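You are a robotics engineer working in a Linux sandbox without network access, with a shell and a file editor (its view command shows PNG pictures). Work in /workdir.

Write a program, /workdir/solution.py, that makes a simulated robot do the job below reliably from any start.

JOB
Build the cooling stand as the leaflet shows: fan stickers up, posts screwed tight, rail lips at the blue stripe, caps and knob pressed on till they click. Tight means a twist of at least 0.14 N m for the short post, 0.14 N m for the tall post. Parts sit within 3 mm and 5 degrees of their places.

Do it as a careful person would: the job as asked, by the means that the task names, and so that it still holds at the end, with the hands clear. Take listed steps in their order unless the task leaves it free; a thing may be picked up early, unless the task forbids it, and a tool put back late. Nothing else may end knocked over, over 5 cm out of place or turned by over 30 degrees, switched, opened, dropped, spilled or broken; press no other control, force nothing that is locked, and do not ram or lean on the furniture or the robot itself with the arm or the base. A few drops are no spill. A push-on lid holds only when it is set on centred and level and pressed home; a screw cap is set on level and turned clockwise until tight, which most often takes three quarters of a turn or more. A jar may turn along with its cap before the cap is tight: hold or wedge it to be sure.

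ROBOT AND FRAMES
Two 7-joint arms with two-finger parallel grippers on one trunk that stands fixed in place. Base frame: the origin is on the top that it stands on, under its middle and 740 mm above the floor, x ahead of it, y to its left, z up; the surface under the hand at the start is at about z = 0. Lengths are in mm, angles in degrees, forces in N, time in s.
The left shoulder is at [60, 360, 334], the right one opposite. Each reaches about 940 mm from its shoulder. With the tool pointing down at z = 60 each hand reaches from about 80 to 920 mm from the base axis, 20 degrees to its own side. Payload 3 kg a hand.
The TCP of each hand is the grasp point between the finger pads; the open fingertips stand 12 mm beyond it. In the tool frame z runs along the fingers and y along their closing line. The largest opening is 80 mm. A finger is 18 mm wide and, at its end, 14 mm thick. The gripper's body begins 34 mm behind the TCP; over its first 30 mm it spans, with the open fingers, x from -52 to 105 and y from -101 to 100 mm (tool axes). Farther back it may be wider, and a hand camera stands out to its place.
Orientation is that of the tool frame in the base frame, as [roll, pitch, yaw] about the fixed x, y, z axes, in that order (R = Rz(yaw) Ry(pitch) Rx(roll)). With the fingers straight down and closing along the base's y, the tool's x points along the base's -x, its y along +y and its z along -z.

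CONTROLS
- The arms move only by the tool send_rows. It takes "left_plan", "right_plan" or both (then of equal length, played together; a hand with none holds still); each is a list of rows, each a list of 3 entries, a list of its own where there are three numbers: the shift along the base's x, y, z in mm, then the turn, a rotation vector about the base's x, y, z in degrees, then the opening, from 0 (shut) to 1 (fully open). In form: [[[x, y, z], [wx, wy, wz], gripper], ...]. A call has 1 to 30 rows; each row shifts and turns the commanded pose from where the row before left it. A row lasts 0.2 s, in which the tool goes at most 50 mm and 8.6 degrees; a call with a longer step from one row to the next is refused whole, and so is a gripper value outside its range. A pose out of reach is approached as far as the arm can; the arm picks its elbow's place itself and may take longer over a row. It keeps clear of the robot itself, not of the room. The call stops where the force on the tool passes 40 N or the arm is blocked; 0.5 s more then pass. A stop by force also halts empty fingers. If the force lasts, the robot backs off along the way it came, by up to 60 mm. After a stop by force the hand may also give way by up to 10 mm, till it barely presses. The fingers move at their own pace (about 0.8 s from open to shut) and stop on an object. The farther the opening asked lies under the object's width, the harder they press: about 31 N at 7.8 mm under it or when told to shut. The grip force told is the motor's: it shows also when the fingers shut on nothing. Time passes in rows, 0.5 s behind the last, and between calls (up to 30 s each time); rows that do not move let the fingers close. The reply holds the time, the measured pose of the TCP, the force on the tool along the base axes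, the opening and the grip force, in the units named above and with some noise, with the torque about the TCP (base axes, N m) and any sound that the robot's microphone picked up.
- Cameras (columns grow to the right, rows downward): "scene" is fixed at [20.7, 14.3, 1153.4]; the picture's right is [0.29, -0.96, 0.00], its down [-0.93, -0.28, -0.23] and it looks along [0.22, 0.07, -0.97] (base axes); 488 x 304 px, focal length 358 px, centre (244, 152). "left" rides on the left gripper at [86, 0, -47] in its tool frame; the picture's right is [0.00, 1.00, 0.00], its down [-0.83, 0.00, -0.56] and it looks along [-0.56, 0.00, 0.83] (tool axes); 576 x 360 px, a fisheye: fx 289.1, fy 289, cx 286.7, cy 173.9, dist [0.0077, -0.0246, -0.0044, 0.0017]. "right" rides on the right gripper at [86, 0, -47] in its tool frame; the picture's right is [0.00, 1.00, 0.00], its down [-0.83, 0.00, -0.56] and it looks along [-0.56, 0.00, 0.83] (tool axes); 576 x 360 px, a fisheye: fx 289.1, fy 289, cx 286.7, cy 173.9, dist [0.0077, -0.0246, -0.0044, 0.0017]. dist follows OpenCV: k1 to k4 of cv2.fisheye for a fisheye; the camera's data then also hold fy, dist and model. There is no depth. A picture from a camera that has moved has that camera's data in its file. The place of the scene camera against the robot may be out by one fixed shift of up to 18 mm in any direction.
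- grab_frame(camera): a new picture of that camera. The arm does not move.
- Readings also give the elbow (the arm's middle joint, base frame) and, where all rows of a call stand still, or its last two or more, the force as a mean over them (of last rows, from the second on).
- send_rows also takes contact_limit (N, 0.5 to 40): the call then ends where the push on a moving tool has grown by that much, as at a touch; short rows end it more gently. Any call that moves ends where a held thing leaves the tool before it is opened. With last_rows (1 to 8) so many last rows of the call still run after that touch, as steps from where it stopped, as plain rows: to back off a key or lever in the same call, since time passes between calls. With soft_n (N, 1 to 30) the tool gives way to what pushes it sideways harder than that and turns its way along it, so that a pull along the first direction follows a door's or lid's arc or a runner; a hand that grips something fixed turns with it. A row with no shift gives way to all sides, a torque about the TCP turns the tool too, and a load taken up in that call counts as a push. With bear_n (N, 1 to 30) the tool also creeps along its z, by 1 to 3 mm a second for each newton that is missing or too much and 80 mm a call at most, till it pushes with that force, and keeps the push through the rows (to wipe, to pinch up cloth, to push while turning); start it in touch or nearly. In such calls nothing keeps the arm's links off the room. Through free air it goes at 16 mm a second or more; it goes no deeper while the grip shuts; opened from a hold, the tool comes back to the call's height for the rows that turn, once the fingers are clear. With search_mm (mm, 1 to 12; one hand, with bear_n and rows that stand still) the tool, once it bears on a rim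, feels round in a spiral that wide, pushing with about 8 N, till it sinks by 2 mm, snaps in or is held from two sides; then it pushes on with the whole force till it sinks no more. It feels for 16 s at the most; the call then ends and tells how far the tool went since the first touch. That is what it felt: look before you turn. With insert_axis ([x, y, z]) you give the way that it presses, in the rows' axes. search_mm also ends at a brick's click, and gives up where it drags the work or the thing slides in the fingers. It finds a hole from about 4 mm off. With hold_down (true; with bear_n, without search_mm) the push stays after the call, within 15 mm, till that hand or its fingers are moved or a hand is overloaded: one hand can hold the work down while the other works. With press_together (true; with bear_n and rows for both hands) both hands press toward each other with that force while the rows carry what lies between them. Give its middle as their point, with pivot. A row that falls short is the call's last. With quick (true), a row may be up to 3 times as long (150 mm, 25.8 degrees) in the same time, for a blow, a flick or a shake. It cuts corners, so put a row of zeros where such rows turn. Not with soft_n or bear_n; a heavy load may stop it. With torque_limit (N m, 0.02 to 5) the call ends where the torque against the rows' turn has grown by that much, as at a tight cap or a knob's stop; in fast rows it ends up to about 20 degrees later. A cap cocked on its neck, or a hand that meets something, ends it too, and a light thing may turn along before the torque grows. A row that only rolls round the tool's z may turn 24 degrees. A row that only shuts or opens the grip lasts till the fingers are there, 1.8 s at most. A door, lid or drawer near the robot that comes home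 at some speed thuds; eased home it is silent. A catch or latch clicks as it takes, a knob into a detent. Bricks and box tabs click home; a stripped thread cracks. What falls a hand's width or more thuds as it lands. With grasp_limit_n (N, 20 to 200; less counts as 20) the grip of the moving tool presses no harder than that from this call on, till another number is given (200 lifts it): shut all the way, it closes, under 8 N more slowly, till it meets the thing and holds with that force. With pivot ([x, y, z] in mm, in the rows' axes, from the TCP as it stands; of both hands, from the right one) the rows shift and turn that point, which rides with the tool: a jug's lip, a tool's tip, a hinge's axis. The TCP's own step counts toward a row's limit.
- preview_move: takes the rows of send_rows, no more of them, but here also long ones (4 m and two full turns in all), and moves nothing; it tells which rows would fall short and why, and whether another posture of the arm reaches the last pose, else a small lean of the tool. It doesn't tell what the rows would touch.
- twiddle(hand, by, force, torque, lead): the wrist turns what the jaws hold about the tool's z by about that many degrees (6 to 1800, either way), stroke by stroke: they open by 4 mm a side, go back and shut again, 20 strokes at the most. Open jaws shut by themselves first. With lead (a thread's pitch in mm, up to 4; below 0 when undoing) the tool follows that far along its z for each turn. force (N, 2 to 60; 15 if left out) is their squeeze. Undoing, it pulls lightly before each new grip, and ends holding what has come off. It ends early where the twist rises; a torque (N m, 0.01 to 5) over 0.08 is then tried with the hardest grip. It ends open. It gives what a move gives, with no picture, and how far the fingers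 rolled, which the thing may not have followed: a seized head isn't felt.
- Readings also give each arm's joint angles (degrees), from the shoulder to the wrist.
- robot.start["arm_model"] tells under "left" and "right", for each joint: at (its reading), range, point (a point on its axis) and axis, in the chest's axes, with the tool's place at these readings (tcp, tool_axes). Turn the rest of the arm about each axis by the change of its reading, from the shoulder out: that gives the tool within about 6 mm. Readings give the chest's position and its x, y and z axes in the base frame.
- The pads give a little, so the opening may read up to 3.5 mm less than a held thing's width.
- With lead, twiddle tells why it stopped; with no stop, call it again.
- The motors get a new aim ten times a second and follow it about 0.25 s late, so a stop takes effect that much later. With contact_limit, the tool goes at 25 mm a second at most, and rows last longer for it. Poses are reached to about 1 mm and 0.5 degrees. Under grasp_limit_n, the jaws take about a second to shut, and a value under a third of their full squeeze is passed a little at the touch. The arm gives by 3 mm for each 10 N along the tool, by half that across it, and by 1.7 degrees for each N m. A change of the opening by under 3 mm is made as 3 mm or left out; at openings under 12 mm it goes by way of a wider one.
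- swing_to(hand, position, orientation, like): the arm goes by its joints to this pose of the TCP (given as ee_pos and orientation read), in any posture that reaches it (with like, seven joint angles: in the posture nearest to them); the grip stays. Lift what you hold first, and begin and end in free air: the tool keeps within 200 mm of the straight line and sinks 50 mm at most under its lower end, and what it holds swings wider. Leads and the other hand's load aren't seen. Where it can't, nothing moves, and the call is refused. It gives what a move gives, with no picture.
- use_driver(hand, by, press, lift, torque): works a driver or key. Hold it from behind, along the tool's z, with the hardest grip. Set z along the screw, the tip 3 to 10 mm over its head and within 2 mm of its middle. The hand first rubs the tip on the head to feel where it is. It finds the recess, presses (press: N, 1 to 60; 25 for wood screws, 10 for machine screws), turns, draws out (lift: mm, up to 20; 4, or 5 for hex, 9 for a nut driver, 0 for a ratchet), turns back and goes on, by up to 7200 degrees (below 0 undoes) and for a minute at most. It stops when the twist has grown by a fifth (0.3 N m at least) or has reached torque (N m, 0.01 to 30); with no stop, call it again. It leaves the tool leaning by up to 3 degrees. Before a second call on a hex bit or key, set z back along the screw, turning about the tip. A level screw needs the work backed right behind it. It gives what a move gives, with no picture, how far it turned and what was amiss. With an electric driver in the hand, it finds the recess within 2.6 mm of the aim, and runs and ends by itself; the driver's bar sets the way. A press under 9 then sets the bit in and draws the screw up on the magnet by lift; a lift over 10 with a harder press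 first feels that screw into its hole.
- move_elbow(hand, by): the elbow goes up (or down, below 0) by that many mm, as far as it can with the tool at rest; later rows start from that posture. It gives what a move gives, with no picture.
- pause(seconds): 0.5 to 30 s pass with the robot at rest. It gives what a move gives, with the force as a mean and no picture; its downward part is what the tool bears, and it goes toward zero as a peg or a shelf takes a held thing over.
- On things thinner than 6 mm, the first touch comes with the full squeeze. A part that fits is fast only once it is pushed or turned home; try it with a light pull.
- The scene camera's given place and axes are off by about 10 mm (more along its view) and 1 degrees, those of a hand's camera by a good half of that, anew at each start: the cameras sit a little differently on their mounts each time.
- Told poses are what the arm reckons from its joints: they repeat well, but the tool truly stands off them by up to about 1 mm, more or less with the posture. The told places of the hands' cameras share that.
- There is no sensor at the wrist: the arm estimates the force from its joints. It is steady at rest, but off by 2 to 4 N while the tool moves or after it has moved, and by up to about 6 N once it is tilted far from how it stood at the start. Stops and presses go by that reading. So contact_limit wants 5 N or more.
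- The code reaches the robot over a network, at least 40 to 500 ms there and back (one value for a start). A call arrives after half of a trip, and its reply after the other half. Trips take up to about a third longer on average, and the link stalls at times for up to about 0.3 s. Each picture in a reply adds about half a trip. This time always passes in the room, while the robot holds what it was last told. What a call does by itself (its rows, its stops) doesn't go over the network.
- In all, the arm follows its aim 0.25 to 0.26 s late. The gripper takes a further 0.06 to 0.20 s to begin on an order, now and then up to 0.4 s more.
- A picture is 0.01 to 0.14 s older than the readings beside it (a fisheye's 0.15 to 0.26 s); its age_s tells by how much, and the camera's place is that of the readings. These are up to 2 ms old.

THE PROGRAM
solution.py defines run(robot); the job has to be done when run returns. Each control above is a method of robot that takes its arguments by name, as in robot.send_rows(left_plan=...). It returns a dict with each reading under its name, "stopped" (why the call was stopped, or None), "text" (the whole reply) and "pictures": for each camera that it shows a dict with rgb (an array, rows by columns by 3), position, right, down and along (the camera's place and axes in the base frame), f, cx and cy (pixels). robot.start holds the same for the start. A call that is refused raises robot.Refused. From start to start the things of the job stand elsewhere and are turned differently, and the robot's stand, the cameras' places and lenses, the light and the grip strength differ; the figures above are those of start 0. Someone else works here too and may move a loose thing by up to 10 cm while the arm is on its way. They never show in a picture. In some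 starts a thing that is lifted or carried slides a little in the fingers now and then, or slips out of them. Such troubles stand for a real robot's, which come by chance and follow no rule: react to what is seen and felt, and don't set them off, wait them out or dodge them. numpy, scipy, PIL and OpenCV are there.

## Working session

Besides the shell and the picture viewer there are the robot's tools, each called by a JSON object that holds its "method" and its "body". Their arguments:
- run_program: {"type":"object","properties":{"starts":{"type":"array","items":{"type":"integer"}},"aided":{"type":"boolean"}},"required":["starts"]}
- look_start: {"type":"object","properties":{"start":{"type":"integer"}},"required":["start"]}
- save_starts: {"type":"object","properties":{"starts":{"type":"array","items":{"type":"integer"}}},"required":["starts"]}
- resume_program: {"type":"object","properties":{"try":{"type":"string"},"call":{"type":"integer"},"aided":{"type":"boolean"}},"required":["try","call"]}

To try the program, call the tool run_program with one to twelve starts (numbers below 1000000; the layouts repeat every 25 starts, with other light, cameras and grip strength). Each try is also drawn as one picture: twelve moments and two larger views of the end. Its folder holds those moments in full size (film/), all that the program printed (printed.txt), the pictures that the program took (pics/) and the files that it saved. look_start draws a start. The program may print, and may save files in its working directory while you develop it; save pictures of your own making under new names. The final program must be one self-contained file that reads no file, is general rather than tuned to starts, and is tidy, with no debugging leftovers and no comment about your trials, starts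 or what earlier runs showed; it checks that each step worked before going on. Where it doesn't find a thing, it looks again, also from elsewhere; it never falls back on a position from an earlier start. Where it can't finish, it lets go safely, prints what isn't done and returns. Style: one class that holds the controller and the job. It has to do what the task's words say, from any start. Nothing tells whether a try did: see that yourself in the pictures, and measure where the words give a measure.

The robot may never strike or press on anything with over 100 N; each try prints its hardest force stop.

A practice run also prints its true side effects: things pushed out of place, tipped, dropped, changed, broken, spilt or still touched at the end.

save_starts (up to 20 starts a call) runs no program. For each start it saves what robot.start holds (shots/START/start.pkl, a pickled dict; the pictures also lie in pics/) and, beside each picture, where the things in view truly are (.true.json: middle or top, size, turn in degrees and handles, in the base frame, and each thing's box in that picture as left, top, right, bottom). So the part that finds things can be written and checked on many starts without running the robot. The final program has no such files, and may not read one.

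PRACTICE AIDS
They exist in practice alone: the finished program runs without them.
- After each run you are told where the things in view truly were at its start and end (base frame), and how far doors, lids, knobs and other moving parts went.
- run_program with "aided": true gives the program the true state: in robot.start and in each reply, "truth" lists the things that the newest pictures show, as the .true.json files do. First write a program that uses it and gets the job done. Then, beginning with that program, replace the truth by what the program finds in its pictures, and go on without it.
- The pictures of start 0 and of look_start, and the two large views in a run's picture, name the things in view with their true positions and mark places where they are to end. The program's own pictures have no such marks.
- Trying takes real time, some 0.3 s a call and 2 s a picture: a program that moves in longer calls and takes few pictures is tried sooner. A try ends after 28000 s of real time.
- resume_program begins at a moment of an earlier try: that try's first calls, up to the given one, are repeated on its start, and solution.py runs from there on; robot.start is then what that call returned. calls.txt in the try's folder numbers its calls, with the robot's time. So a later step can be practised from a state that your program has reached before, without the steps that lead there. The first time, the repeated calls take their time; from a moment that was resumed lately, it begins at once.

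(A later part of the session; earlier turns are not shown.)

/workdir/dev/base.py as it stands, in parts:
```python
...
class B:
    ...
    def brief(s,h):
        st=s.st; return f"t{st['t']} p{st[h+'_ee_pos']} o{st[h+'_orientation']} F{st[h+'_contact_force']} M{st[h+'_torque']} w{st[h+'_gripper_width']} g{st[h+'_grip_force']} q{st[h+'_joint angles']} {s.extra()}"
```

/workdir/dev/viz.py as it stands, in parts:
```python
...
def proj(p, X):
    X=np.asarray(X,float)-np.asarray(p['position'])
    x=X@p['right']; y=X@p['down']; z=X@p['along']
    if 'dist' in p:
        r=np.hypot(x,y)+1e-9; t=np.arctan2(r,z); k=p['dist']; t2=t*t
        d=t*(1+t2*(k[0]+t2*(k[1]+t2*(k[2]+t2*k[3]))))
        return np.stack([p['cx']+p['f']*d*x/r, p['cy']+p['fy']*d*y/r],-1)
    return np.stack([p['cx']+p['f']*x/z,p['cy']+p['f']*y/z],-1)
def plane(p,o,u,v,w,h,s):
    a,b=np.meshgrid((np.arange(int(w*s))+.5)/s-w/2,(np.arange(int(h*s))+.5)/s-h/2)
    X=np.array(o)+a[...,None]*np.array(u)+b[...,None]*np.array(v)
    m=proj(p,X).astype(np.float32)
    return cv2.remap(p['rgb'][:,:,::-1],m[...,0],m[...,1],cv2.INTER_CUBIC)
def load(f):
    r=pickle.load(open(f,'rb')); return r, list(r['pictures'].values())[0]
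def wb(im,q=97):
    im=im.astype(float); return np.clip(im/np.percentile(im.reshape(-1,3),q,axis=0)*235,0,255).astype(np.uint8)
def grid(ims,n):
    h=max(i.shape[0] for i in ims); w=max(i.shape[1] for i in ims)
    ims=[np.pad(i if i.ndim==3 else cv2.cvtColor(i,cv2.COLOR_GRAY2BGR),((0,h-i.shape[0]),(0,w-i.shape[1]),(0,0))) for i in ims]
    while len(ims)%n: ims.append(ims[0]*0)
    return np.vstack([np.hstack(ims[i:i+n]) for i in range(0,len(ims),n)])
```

View /workdir/runs/006_start0/film.png

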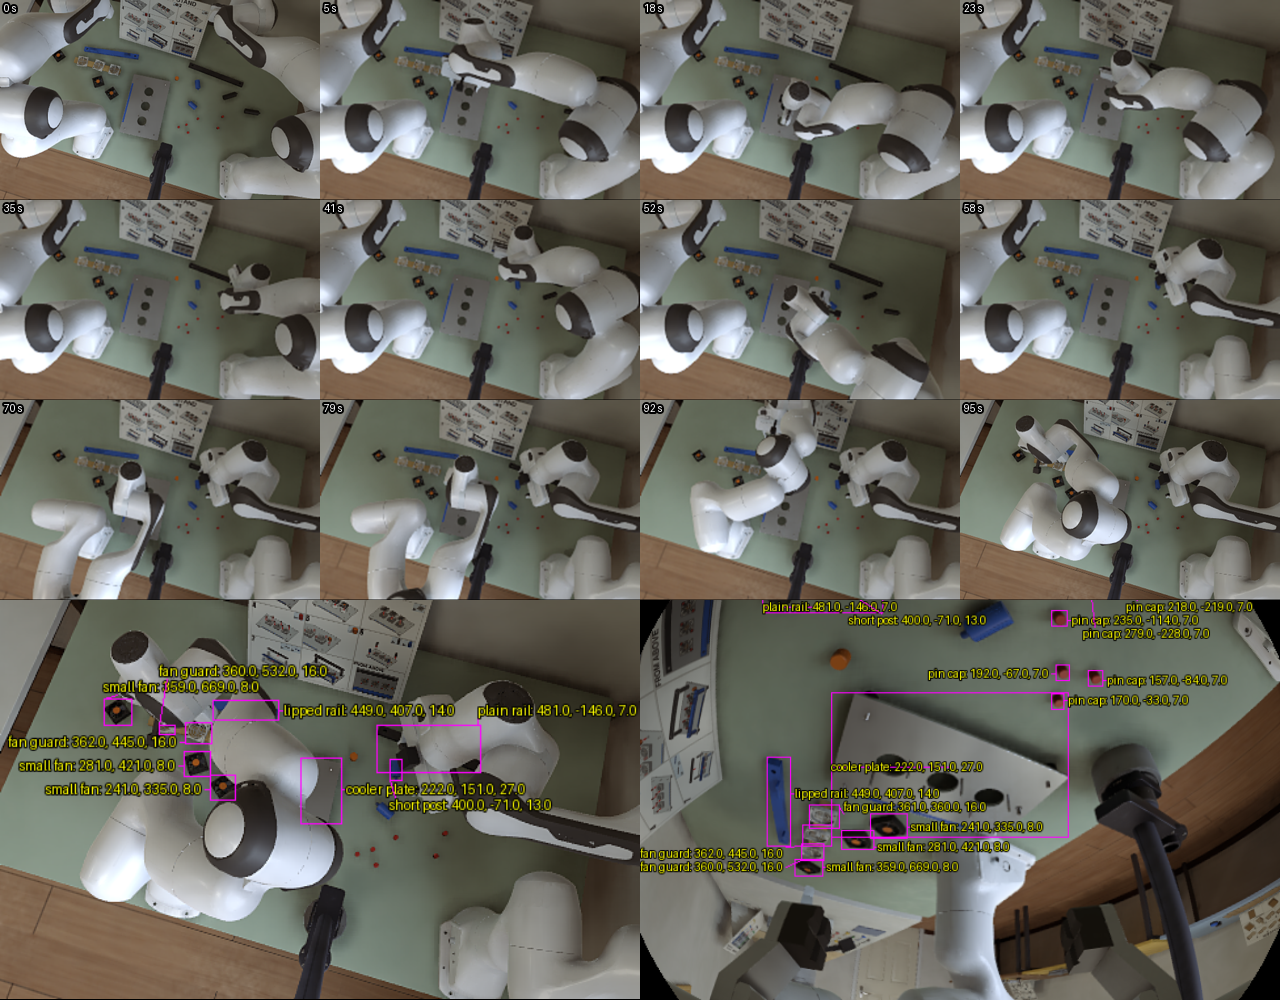

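View /workdir/m2.png

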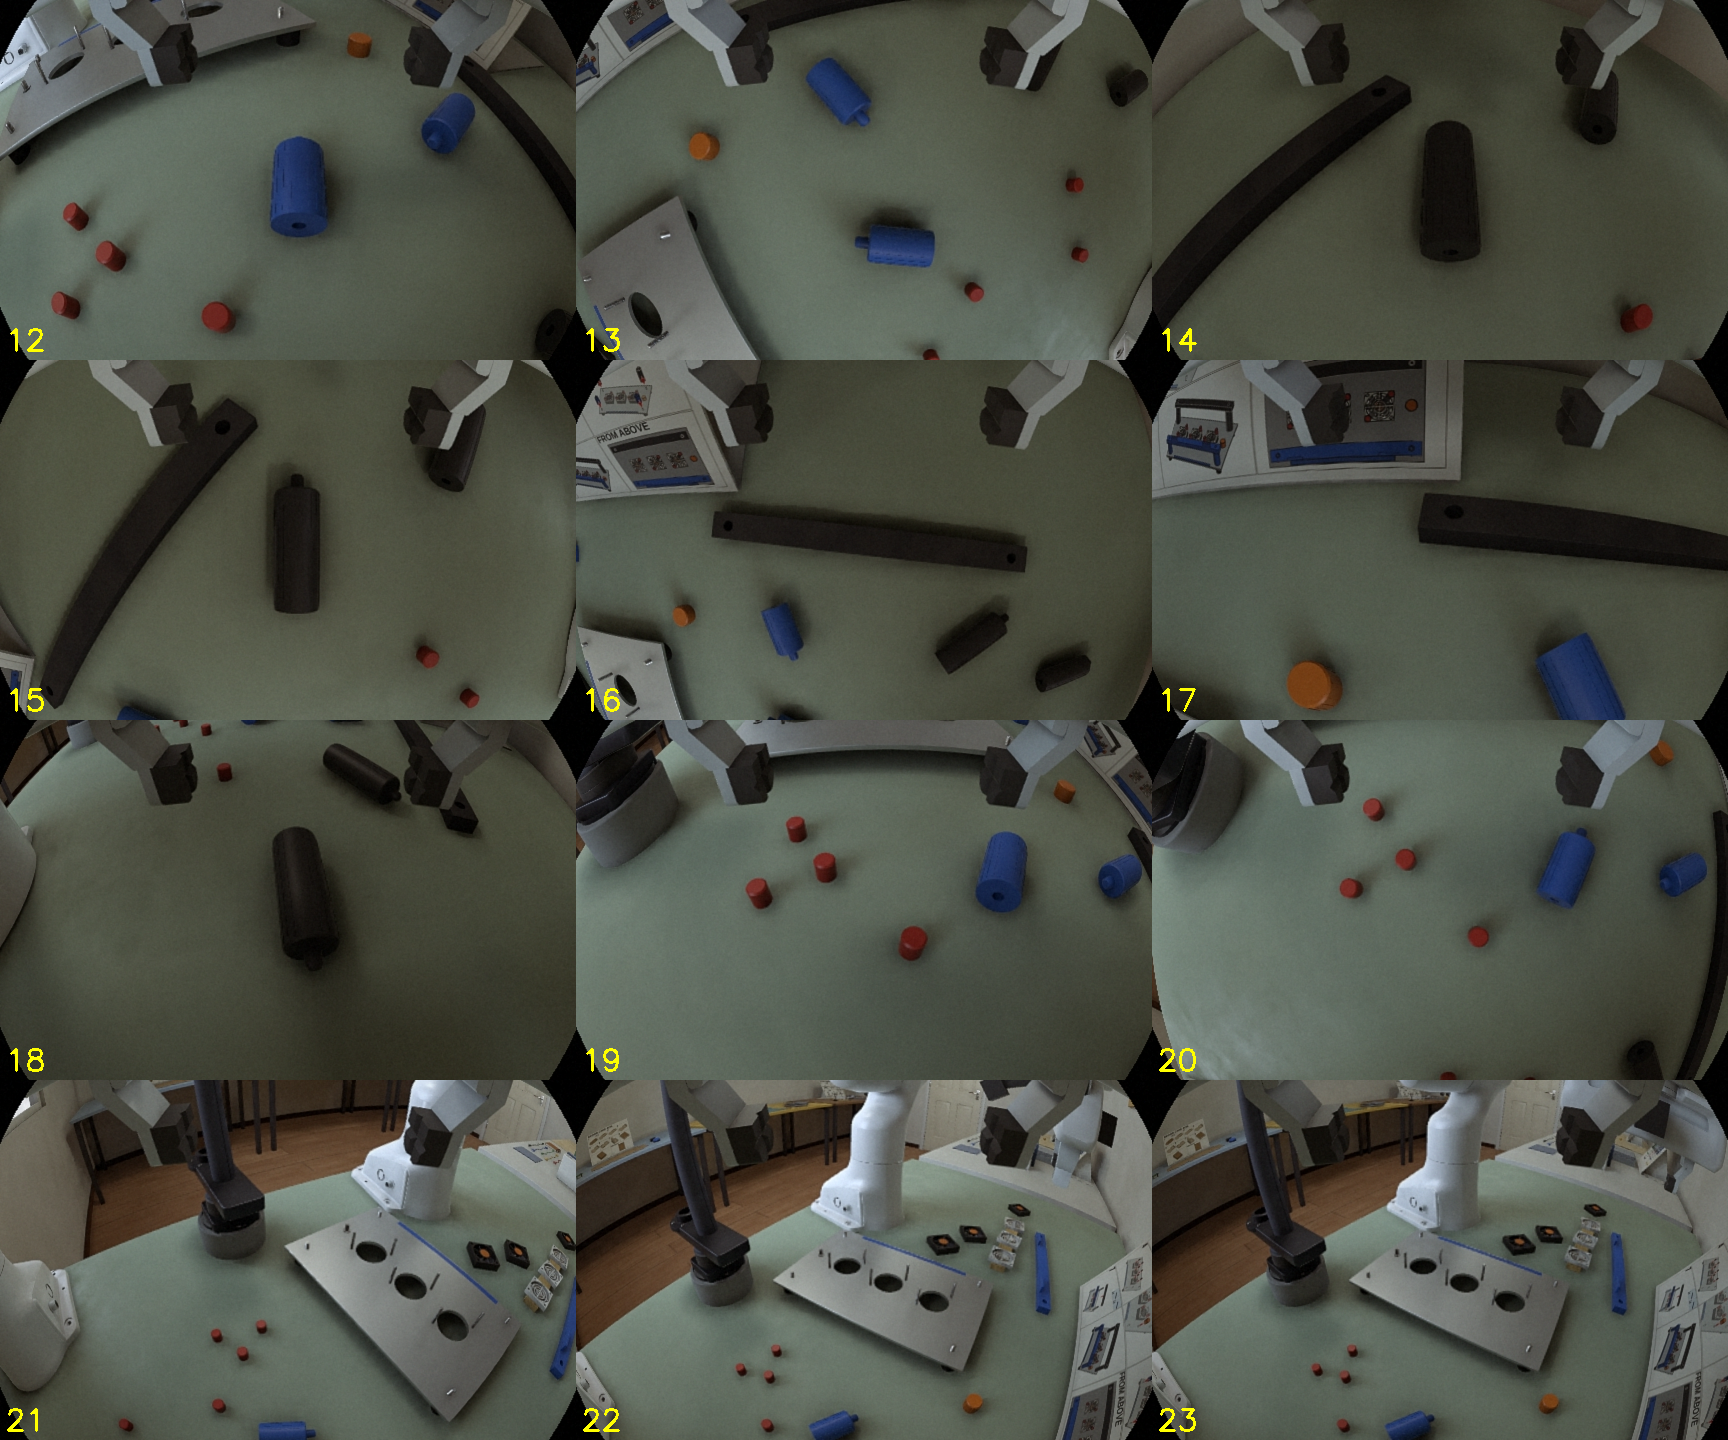

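```bash
cd /workdir
python3 - <<'E'
import sys; sys.path.insert(0,'dev')
from viz import *
ims=[]
for s in (0,5,9,11,14,15,16,21,23):
    d=pickle.load(open(f'shots/{s}/start.pkl','rb'))
    out=None
    for c in ('scene','left','right'):
        p=d['pictures'][c]
        im=plane(p,[300,0,0],[0,-1,0],[-1,0,0],2000,1200,0.3)
        if c=='scene': out=im
        else:
            a,b=np.meshgrid((np.arange(600)+.5)/.3-1000,(np.arange(360)+.5)/.3-600)
            X=300-b;Y=-a
            m=(im.sum(2)>20)&(X>p['position'][0]+60)&((Y<0) if c=='right' else (Y>0))
            out[m]=im[m]
    for v in range(-1000,1001,200):
        cv2.line(out,(int((1000-v)*.3),0),(int((1000-v)*.3),360),(0,255,255) if v else (0,0,255),1)
    for v in range(-200,901,200):
        cv2.line(out,(0,int((900-v)*.3)),(600,int((900-v)*.3)),(0,255,255) if v else (0,0,255),1)
    cv2.putText(out,str(s),(5,350),0,1,(255,255,255),2)
    ims.append(out)
cv2.imwrite('m.png',grid(ims,3))
import glob
for n in [f'r{k}' for k in range(24)]+[f'l{k}' for k in range(11)]:
    r,p=load(f'runs/006_start0/{n}.pkl'); h='left' if n[0]=='l' else 'right'
    print(n,r[h+'_ee_pos'],r[h+'_joint angles'],r[h+'_elbow'])
E
```

```text
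r0 [265.5, 151.4, 232.8] [37.4, 18.3, 23.4, 111.7, 23.6, 70.7, 49.1] [175.9, -230.0, 610.0]
r1 [243.7, 189.9, 193.1] [48.5, 38.5, 27.1, 86.1, -7.8, 92.4, 17.0] [200.1, -145.0, 536.0]
r2 [197.4, 108.7, 171.5] [41.8, 5.7, 31.6, 139.4, -5.5, 35.6, 17.5] [107.1, -260.0, 642.0]
r3 [219.3, 156.1, 179.2] [45.3, 21.2, 33.5, 116.0, -27.4, 64.6, -25.9] [153.1, -201.0, 603.9]
r4 [265.5, 126.6, 172.0] [26.2, 13.7, 40.6, 131.3, -14.1, 38.9, -73.0] [158.0, -252.0, 626.2]
r5 [300.1, 125.4, 110.9] [35.6, 20.4, 25.5, 135.1, -11.6, 18.0, -20.0] [186.0, -226.0, 604.0]
r6 [221.8, 124.6, 111.0] [43.0, 16.5, 25.6, 141.3, -13.5, 14.8, -10.2] [154.0, -223.9, 615.8]
r7 [129.8, 124.9, 111.5] [53.7, 13.7, 24.8, 145.4, -17.2, 12.8, 3.8] [120.0, -219.9, 623.1]
r8 [291.3, 114.6, 113.8] [52.0, 18.1, 11.5, 131.8, -6.8, 30.8, 38.9] [155.0, -212.1, 609.2]
r9 [341.9, 99.7, 97.6] [54.9, 21.2, 3.3, 129.4, -2.0, 29.6, 59.9] [166.0, -201.1, 599.1]
r10 [414.8, 39.0, 77.3] [46.4, 23.4, 1.8, 130.1, -1.0, 26.6, 48.8] [197.0, -213.1, 590.9]
r11 [407.2, -71.6, 81.6] [39.1, 13.7, 0.6, 146.4, 0.0, 20.0, 39.5] [180.1, -262.0, 622.1]
r12 [297.3, -61.4, 81.4] [35.8, 6.5, 14.2, 159.0, -7.0, 14.8, -7.7] [141.9, -276.2, 639.0]
r13 [381.5, -85.8, 114.7] [23.4, 13.7, 8.0, 136.8, 29.7, 56.0, 29.2] [196.9, -287.9, 622.1]
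r14 [396.3, -248.9, 80.5] [23.7, 3.6, -5.1, 163.9, 0.6, 12.3, 74.2] [155.9, -326.2, 644.1]
r15 [418.0, -280.0, 85.0] [6.4, 10.6, -3.3, 148.1, 40.9, 48.2, 24.1] [198.9, -348.9, 629.0]
r16 [525.1, -147.4, 164.8] [18.7, 24.8, 1.9, 108.4, 10.8, 79.1, 15.5] [256.1, -291.0, 586.1]
r17 [487.8, -17.3, 80.4] [37.0, 24.6, 1.6, 127.3, -1.2, 28.3, 39.7] [224.0, -234.0, 587.0]
r18 [339.0, -356.5, 80.8] [111.7, 38.5, -86.1, 169.3, 81.0, 39.0, -141.5] [62.0, -142.9, 578.1]
r19 [218.7, -84.0, 80.2] [162.1, 42.3, -81.4, 162.6, 79.4, 42.5, -81.8] [-125.9, -213.8, 559.1]
r20 [218.8, -46.5, 94.3] [131.7, 24.9, -60.0, 142.8, 11.0, 57.7, -30.9] [0.0, -184.9, 603.1]
r21 [259.2, -41.3, 259.3] [118.2, -51.1, -63.9, 152.5, -40.0, 61.5, -63.3] [231.0, -522.0, 561.0]
r22 [320.5, -65.5, 291.9] [102.9, -51.3, -60.4, 153.0, -32.7, 53.6, -54.2] [179.1, -560.0, 563.0]
r23 [320.5, -65.4, 291.9] [102.9, -51.3, -60.4, 153.0, -32.7, 53.6, -54.2] [179.1, -560.0, 563.0]
l0 [243.4, 112.3, 212.4] [24.4, -11.0, 30.7, 146.8, 1.7, 76.6, -7.8] [50.9, 318.0, 658.1]
l1 [236.6, 186.6, 173.7] [-9.3, -84.2, 74.8, 173.7, 71.8, 86.9, -63.0] [-235.0, 231.0, 388.0]
l2 [257.9, 139.1, 181.4] [-9.3, -81.2, 83.3, 162.1, 59.3, 76.0, -107.7] [-233.0, 228.9, 392.1]
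l3 [303.4, 169.1, 174.4] [-21.8, -64.4, 74.9, 166.1, 68.1, 66.5, -157.2] [-167.0, 184.2, 490.0]
l4 [275.0, 144.4, 141.8] [-23.2, -77.6, 84.3, 164.6, 80.8, 82.2, -7.3] [-190.0, 164.0, 409.8]
l5 [372.2, 353.1, 87.5] [-73.5, -55.9, 95.7, 162.2, 81.0, 58.0, -50.8] [63.0, 80.9, 503.8]
l6 [406.9, 353.4, 86.5] [-101.5, -58.4, 105.6, 135.3, 49.2, 85.0, -39.4] [194.0, 101.0, 481.1]
l7 [282.5, 328.2, 83.4] [-50.8, -54.3, 91.8, 173.8, 77.4, 59.2, -69.0] [-39.0, 108.0, 517.1]
l8 [309.5, 306.1, 82.6] [-71.6, -58.5, 105.3, 150.0, 43.7, 77.3, -48.6] [47.0, 68.0, 481.0]
l9 [504.6, 289.6, 82.9] [-94.2, -58.4, 104.4, 134.7, 71.3, 67.9, -31.3] [159.9, 87.1, 481.8]
l10 [526.6, 285.8, 90.2] [-119.4, -63.3, 114.1, 104.2, 49.6, 102.3, -20.8] [272.0, 137.7, 445.9]
```

View /workdir/m.png

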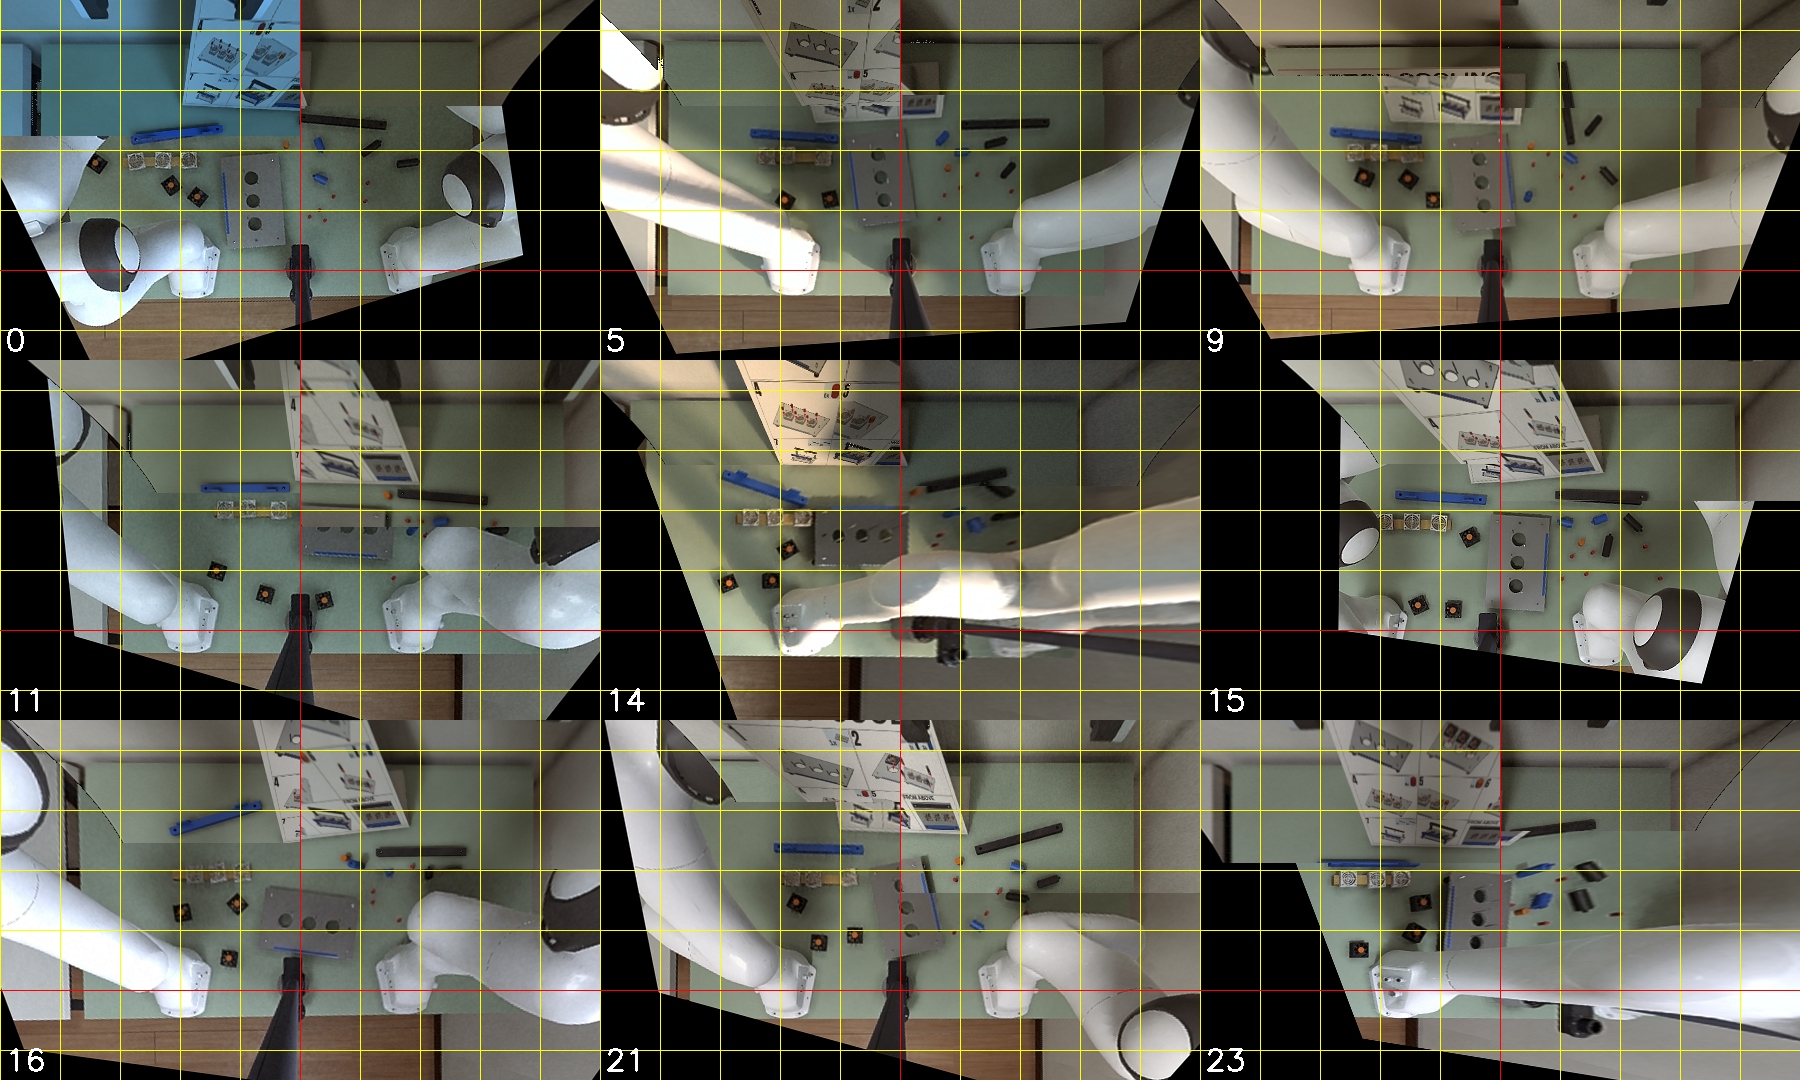

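```bash
cd /workdir && python3 - <<'E'
import sys; sys.path.insert(0,'dev')
from viz import *
ims=[]
for n in 'r0 r2 r4 r5 r7 r9 l5 l6 l7 l8 l9 l10'.split():
    r,p=load(f'runs/006_start0/{n}.pkl')
    im=wb(p['rgb'][::-1,::-1,::-1].copy(),99); cv2.putText(im,n,(5,350),0,1,(0,255,255),2)
    ims.append(im)
cv2.imwrite('m.png',grid(ims,3))
E
```

```text
(no output)
```

View /workdir/m.png

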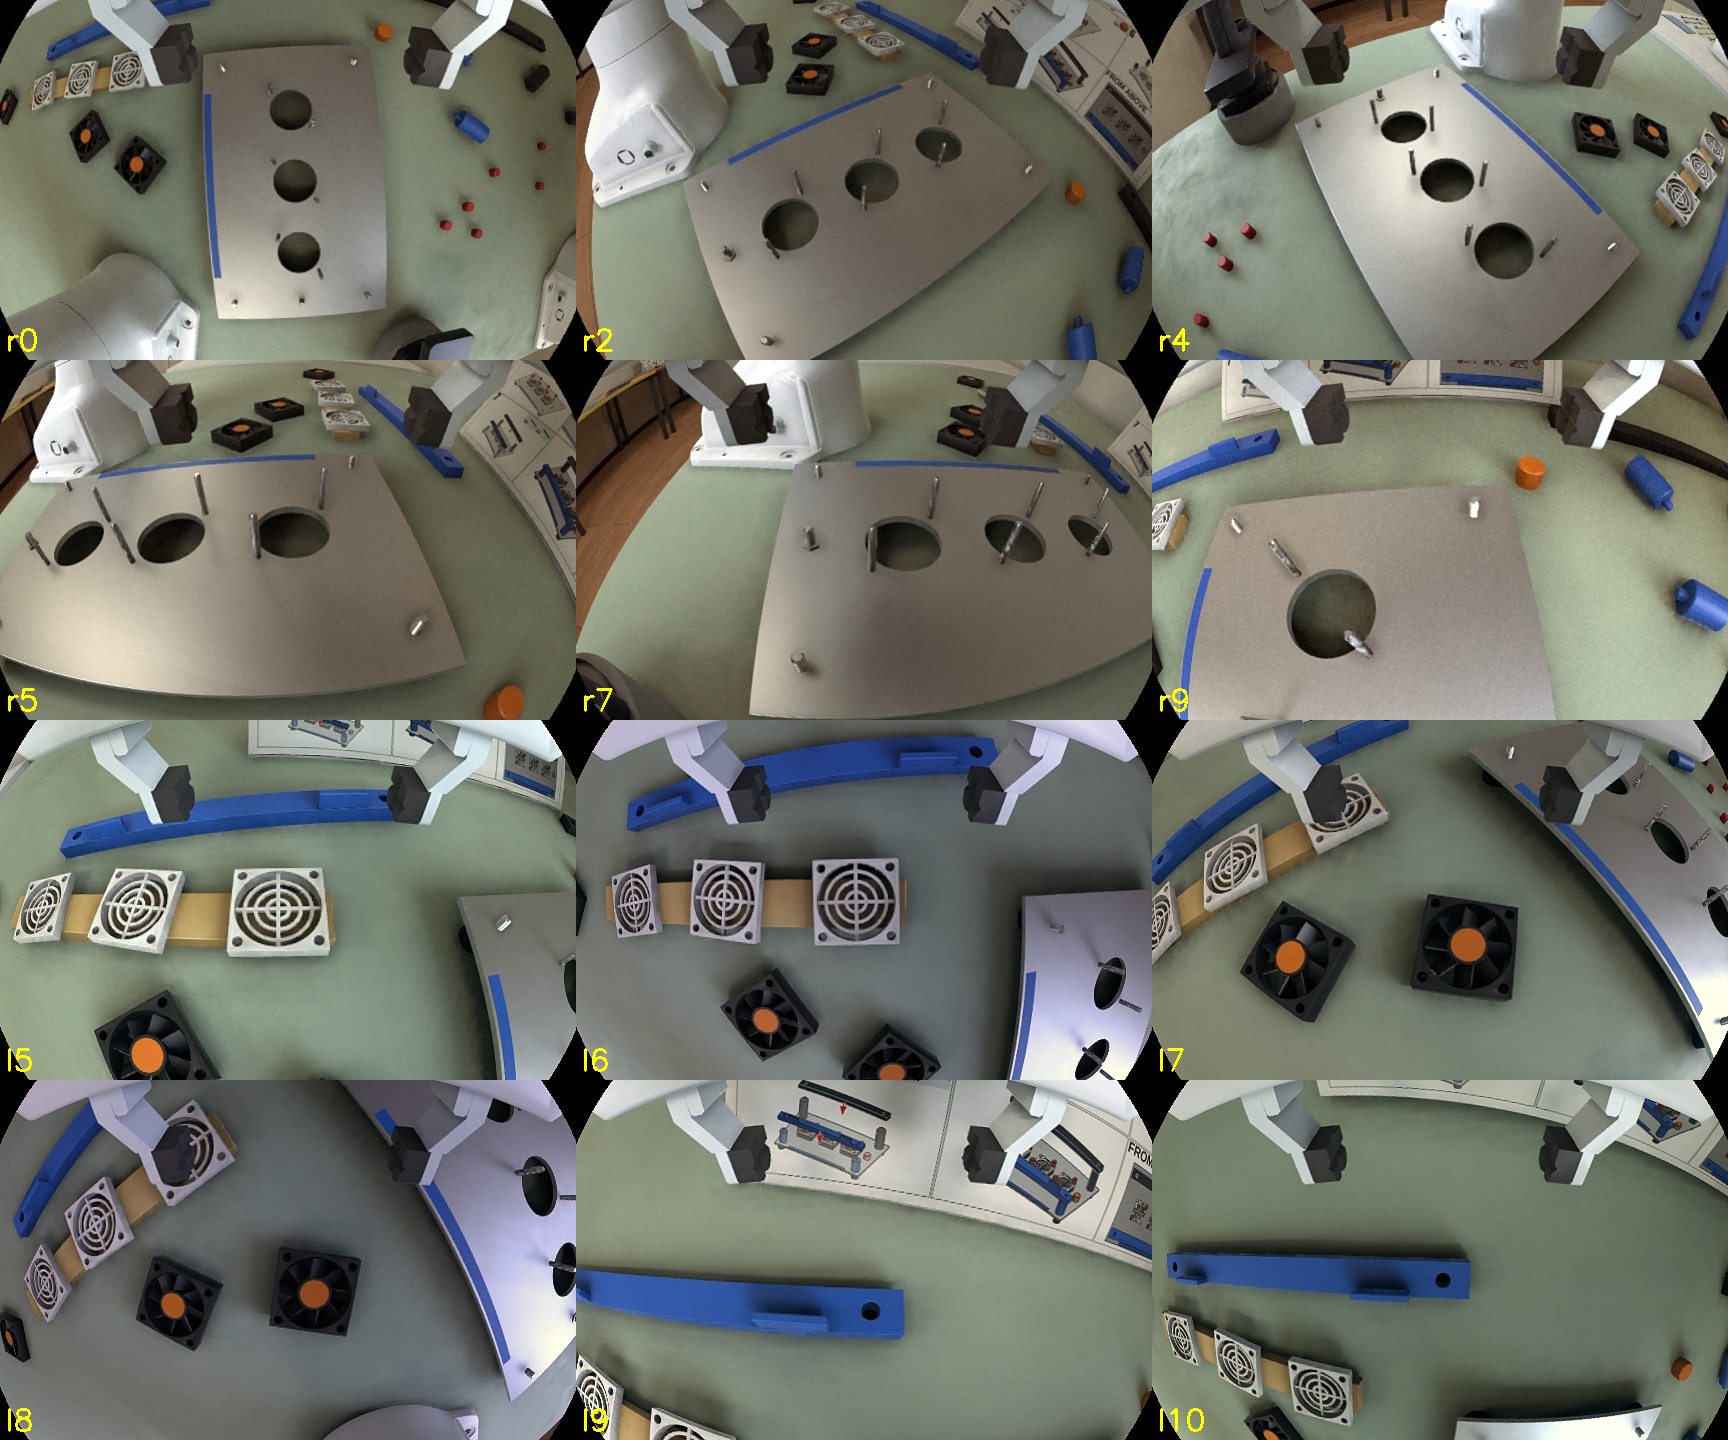

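```bash
cd /workdir && cat > dev/fit0.py <<'E'
import sys; sys.path.insert(0,'/workdir/dev')
from viz import *
from scipy.spatial.transform import Rotation as Rot
from scipy.optimize import least_squares
def corr(p,c):
    R=np.array([p['right'],p['down'],p['along']]).T
    q=dict(p); q['position']=p['position']+R@c[:3]
    R=R@Rot.from_rotvec(c[3:6],degrees=True).as_matrix()
    q['right'],q['down'],q['along']=R.T
    if len(c)>6: q['f']=p['f']*(1+c[6]/100); q['fy']=p['fy']*(1+c[6]/100)
    return q
def line(a,b,n):
    t=(np.arange(n)+.5)/n; a=np.array(a,float); b=np.array(b,float)
    return a+t[:,None]*(b-a), np.tile((b-a)/np.linalg.norm(b-a),(n,1))
def circ(c,r,n):
    t=np.arange(n)*2*np.pi/n; e=np.stack([np.cos(t),np.sin(t),0*t],1)
    return np.array(c)+r*e, np.stack([-e[:,1],e[:,0],0*t],1)
def rect(x0,x1,y0,y1,z,s):
    c=[(x0,y0,z),(x1,y0,z),(x1,y1,z),(x0,y1,z)]
    return [line(c[i],c[(i+1)%4],s[i%2]) for i in range(4)]
def cat(L): return np.vstack([l[0] for l in L]),np.vstack([l[1] for l in L])
def world(P,x):
    return P@Rot.from_euler('z',x[2],degrees=True).as_matrix().T+[x[0],x[1],0]
def measure(p,P,T,rng):
    u=proj(p,P); t=proj(p,P+.1*T)-u; t/=np.linalg.norm(t,axis=1,keepdims=True); n=np.stack([t[:,1],-t[:,0]],1)
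    s=np.arange(-rng-1,rng+1.01,.5)
    g=(u[:,None,None]+s[None,:,None,None]*n[:,None,None]+np.array([-1,0,1.])[None,None,:,None]*t[:,None,None]).astype(np.float32)
    v=cv2.remap(p['rgb'].astype(np.float32),g[...,0].reshape(len(u),-1),g[...,1].reshape(len(u),-1),cv2.INTER_CUBIC).reshape(len(u),len(s),3,3).mean(2)
    d=np.linalg.norm(v[:,2:]-v[:,:-2],axis=2); s=s[1:-1]
    k=np.clip((d*np.exp(-.5*(s/rng)**2)).argmax(1),1,len(s)-2); i=np.arange(len(u))
    a,b,c=d[i,k-1],d[i,k],d[i,k+1]
    off=s[k]+.5*np.clip(.5*(a-c)/(a-2*b+c-1e-9),-1,1)
    ok=(b>=a)&(b>=c)&(b>8)&(u[:,0]>8)&(u[:,0]<568)&(u[:,1]>5)&(u[:,1]<355)&(np.hypot(u[:,0]-287,u[:,1]-174)<290)
    return u+off[:,None]*n,n,ok
E
cat > dev/t1.py <<'E'
from fit0 import *
def model(m):
    z,r,d,sx,s0,s1,L,W=m
    return cat(rect(-L,L,-W,W,z,(40,25))+[circ((k*d,0,z),r,30) for k in (-1,0,1)]+rect(-sx,sx,s0,s1,z,(30,2)))
pics=[load(f'/workdir/runs/006_start0/r{k}.pkl')[1] for k in list(range(10))+[21,22]]
x=np.r_[222,151,-176, np.zeros(7), 22,22,70,100,-93,-85,150,95]
for it,rng in enumerate((12,12,8,6,4,3,2,2,2)):
    P,T=model(x[10:]); Rw=Rot.from_euler('z',x[2],degrees=True).as_matrix()
    M=[measure(corr(p,x[3:10]),world(P,x),T@Rw.T,rng) for p in pics]
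    x0=x.copy()
    def res(x):
        P=world(model(x[10:])[0],x)
        return np.concatenate([((proj(corr(p,x[3:10]),P)-u)*n).sum(1)[ok] for p,(u,n,ok) in zip(pics,M)]+[(x[10:]-x0[10:])*(3 if it<2 else .01),x[9:10]*(30 if it<5 else .01)])
    o=least_squares(res,x,loss='cauchy',f_scale=rng/6); x=o.x
    print(np.round(x,2),np.median(abs(o.fun)))
pickle.dump(x,open('/workdir/dev/x_r.pkl','wb'))
P=world(model(x[10:])[0],x)
for p,(u,n,ok) in zip(pics,M):
    e=((proj(corr(p,x[3:10]),P)-u)*n).sum(1)[ok]; print(ok.sum(),np.round(np.median(abs(e)),2),end='; ')
R=Rot.from_euler('z',x[2],degrees=True).as_matrix()
ims=[wb(plane(corr(pics[k],x[3:10]),[x[0],x[1],x[10]],R[:,0],-R[:,1],320,210,2.8),99.5) for k in (0,2,5,7)]
cv2.imwrite('/workdir/m.png',grid(ims,2))
E
cd dev; python3 t1.py
```

```text
[ 2.2272e+02  1.5044e+02 -1.7639e+02  5.1100e+00 -4.5500e+00  8.5000e-01
 -1.2000e-01  2.5000e-01 -3.0000e-01 -1.0000e-02  2.2750e+01  2.1070e+01
  7.4720e+01  9.9950e+01 -8.7250e+01 -8.6340e+01  1.5009e+02  9.4520e+01] 0.693046080346067
[ 2.2266e+02  1.5047e+02 -1.7644e+02  5.1600e+00 -4.9500e+00  1.3200e+00
 -1.9000e-01  3.0000e-01 -2.2000e-01 -2.2000e-01  2.3130e+01  2.2120e+01
  7.4920e+01  1.0014e+02 -8.5930e+01 -8.5830e+01  1.4987e+02  9.4630e+01] 0.4311735156151401
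[ 2.2265e+02  1.5049e+02 -1.7642e+02  5.1000e+00 -4.8200e+00  1.3000e+00
 -1.7000e-01  3.3000e-01 -2.4000e-01 -2.4000e-01  2.3420e+01  2.2170e+01
  7.4880e+01  1.0016e+02 -8.5420e+01 -8.5430e+01  1.4974e+02  9.4640e+01] 0.37094657836417055
[ 2.2264e+02  1.5052e+02 -1.7641e+02  5.1100e+00 -4.8000e+00  1.2400e+00
 -1.7000e-01  3.3000e-01 -2.3000e-01 -2.1000e-01  2.3480e+01  2.2180e+01
  7.4870e+01  1.0012e+02 -8.5340e+01 -8.5340e+01  1.4970e+02  9.4640e+01] 0.3533828974981759
[ 2.2264e+02  1.5055e+02 -1.7640e+02  5.1300e+00 -4.7500e+00  1.2000e+00
 -1.6000e-01  3.3000e-01 -2.5000e-01 -2.0000e-01  2.3560e+01  2.2190e+01
  7.4850e+01  1.0014e+02 -8.5300e+01 -8.5300e+01  1.4968e+02  9.4640e+01] 0.3318946196604725
[ 2.2264e+02  1.5059e+02 -1.7638e+02  5.1400e+00 -4.6900e+00  1.1000e+00
 -1.5000e-01  3.3000e-01 -2.5000e-01 -2.1000e-01  2.3650e+01  2.2190e+01
  7.4890e+01  1.0016e+02 -8.5280e+01 -8.5280e+01  1.4971e+02  9.4680e+01] 0.3212833497386811
[ 2.2264e+02  1.5061e+02 -1.7636e+02  5.1300e+00 -4.6100e+00  9.2000e-01
 -1.4000e-01  3.4000e-01 -2.8000e-01 -1.8000e-01  2.3730e+01  2.2180e+01
  7.4880e+01  1.0019e+02 -8.5290e+01 -8.5300e+01  1.4972e+02  9.4720e+01] 0.29909591627784105
[ 2.2263e+02  1.5063e+02 -1.7636e+02  5.1300e+00 -4.6000e+00  9.1000e-01
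 -1.4000e-01  3.4000e-01 -2.7000e-01 -1.8000e-01  2.3740e+01  2.2190e+01
  7.4880e+01  1.0030e+02 -8.5260e+01 -8.5270e+01  1.4973e+02  9.4740e+01] 0.3091779928526499
[ 2.2263e+02  1.5064e+02 -1.7635e+02  5.1300e+00 -4.6000e+00  9.1000e-01
 -1.4000e-01  3.4000e-01 -2.8000e-01 -1.8000e-01  2.3720e+01  2.2190e+01
  7.4900e+01  1.0025e+02 -8.5280e+01 -8.5270e+01  1.4975e+02  9.4750e+01] 0.30647932853791815
245 0.15; 241 0.17; 229 0.3; 254 0.13; 245 0.2; 217 0.55; 250 0.39; 229 0.31; 183 0.43; 78 0.62; 225 0.54; 237 0.31; 
```

View /workdir/m.png

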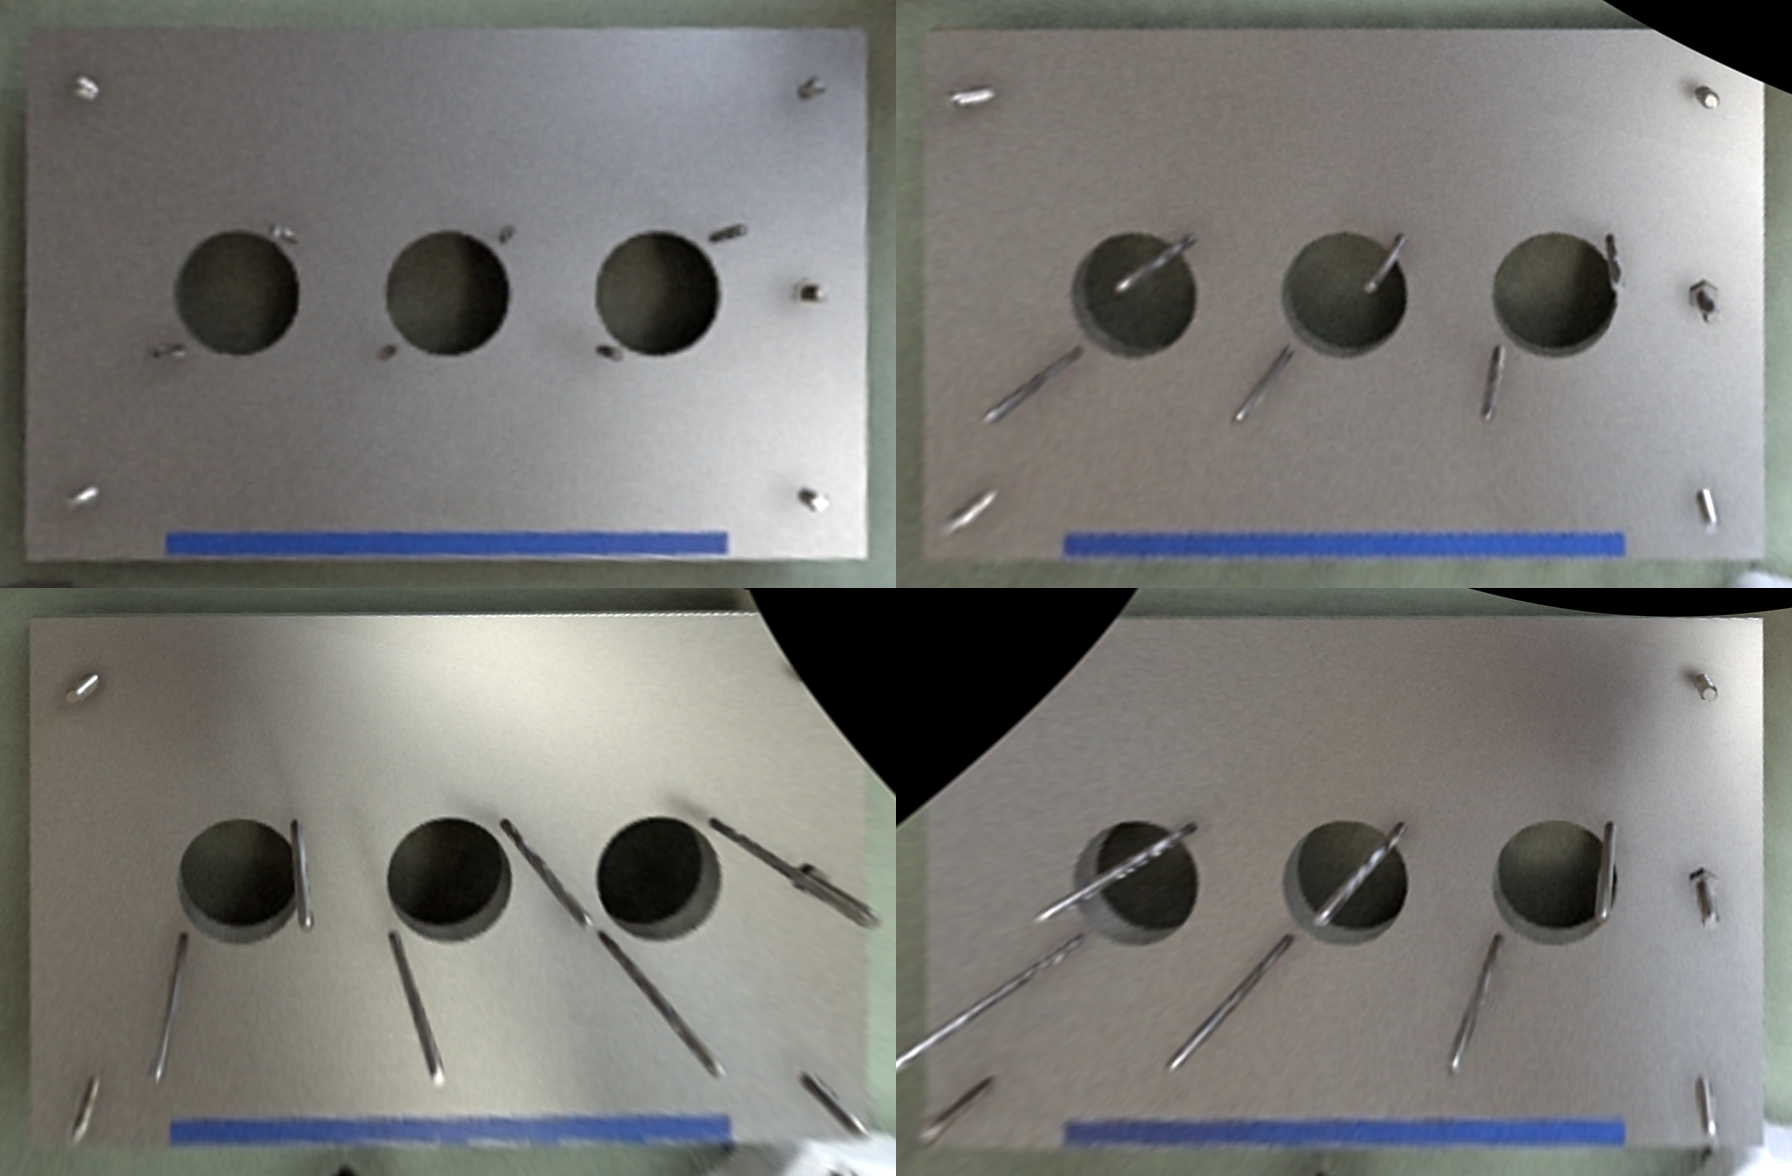

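```bash
cd /workdir && cat >> dev/fit0.py <<'E'
np.set_printoptions(suppress=True,linewidth=200)
PL=cat(rect(-150,150,-95,95,24,(40,25))+[circ((k*75,0,24),22,30) for k in (-1,0,1)]+rect(-100,100,-93,-85,24,(30,2)))
def refine(p,x,model=PL):
    c=np.zeros(6); Rw=Rot.from_euler('z',x[2],degrees=True).as_matrix(); P=world(model[0],x)
    for rng in (3,2,1.5,1.5):
        u,n,ok=measure(corr(p,c),P,model[1]@Rw.T,rng)
        o=least_squares(lambda c:np.r_[((proj(corr(p,c),P)-u)*n).sum(1)[ok],c*[1,1,1,5,5,5]*.3],c,loss='cauchy',f_scale=.3); c=o.x
    return corr(p,c),c,np.median(abs(o.fun))
def zoom(p,centre,half,scale,polys=()):
    u=proj(p,centre); x0,y0=u-half
    a=(np.arange(int(2*half*scale))+.5)/scale
    X,Y=np.meshgrid(x0+a,y0+a)
    im=cv2.remap(p['rgb'][:,:,::-1],X.astype(np.float32),Y.astype(np.float32),cv2.INTER_CUBIC)
    im=(255*np.clip(im/np.percentile(im,99.5),0,1)**.8).astype(np.uint8)
    for P in polys:
        for q in (proj(p,P)-[x0,y0])*scale-.5:
            cv2.circle(im,(int(round(q[0])),int(round(q[1]))),1,(0,255,255),-1)
    return im[::-1,::-1].copy()
E
cat > dev/t2.py <<'E'
from fit0 import *
x=pickle.load(open('x_r.pkl','rb'))
pics={}
for k in list(range(10))+[12,13]:
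    p,c,e=refine(corr(load(f'/workdir/runs/006_start0/r{k}.pkl')[1],x[3:9]),x); print(k,np.round(c,2),round(e,2)); pics[k]=p
ims=[]
def cyl(c,r,zs): return [world(circ((c[0],c[1],z),r,14)[0],x) for z in zs]
for k,c,r,zs in [(5,(-55,20),1.75,(24,54)),(9,(-55,20),1.75,(24,54)),(9,(-95,-20),1.75,(24,54)),(7,(95,20),1.75,(24,54)),
  (5,(-128,73),3,(24,34)),(9,(-128,73),3,(24,34)),(9,(-128,-73),3,(24,34)),(7,(128,73),3,(24,34)),
  (7,(128,0),3,(24,38)),(2,(128,0),3,(24,38)),(6,(128,0),3,(24,38)),(3,(128,0),3,(24,38))]:
    ims.append(zoom(pics[k],world(np.array([c[0],c[1],np.mean(zs)]),x),32 if r<2 else 20,7 if r<2 else 11.2,cyl(c,r,zs)))
cv2.imwrite('/workdir/m.png',grid(ims,4))
E
cd dev; python3 t2.py
```

```text
0 [ 0.53  1.72 -0.73  0.35 -0.1  -0.04] 0.12
1 [-0.43  0.62 -1.25  0.09  0.08 -0.1 ] 0.1
2 [-0.15 -0.05 -0.92  0.02 -0.04  0.03] 0.12
3 [ 0.14  1.36 -1.05  0.3   0.01 -0.03] 0.11
4 [-0.72  1.11 -1.31  0.26  0.19 -0.02] 0.12
5 [-0.25  0.59 -0.9   0.11 -0.15  0.3 ] 0.2
6 [ 1.11  0.13 -0.69  0.08 -0.18  0.05] 0.18
7 [ 0.36  0.36 -1.14  0.09 -0.12  0.03] 0.2
8 [-0.25 -0.02 -0.52  0.16  0.01  0.2 ] 0.16
9 [-0.8   0.6   0.    0.05  0.29  0.18] 0.24
12 [ 0.66  1.76 -1.43  0.32 -0.15  0.09] 0.2
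13 [ 0.95  0.07 -2.6  -0.03 -0.41  0.27] 0.07
```

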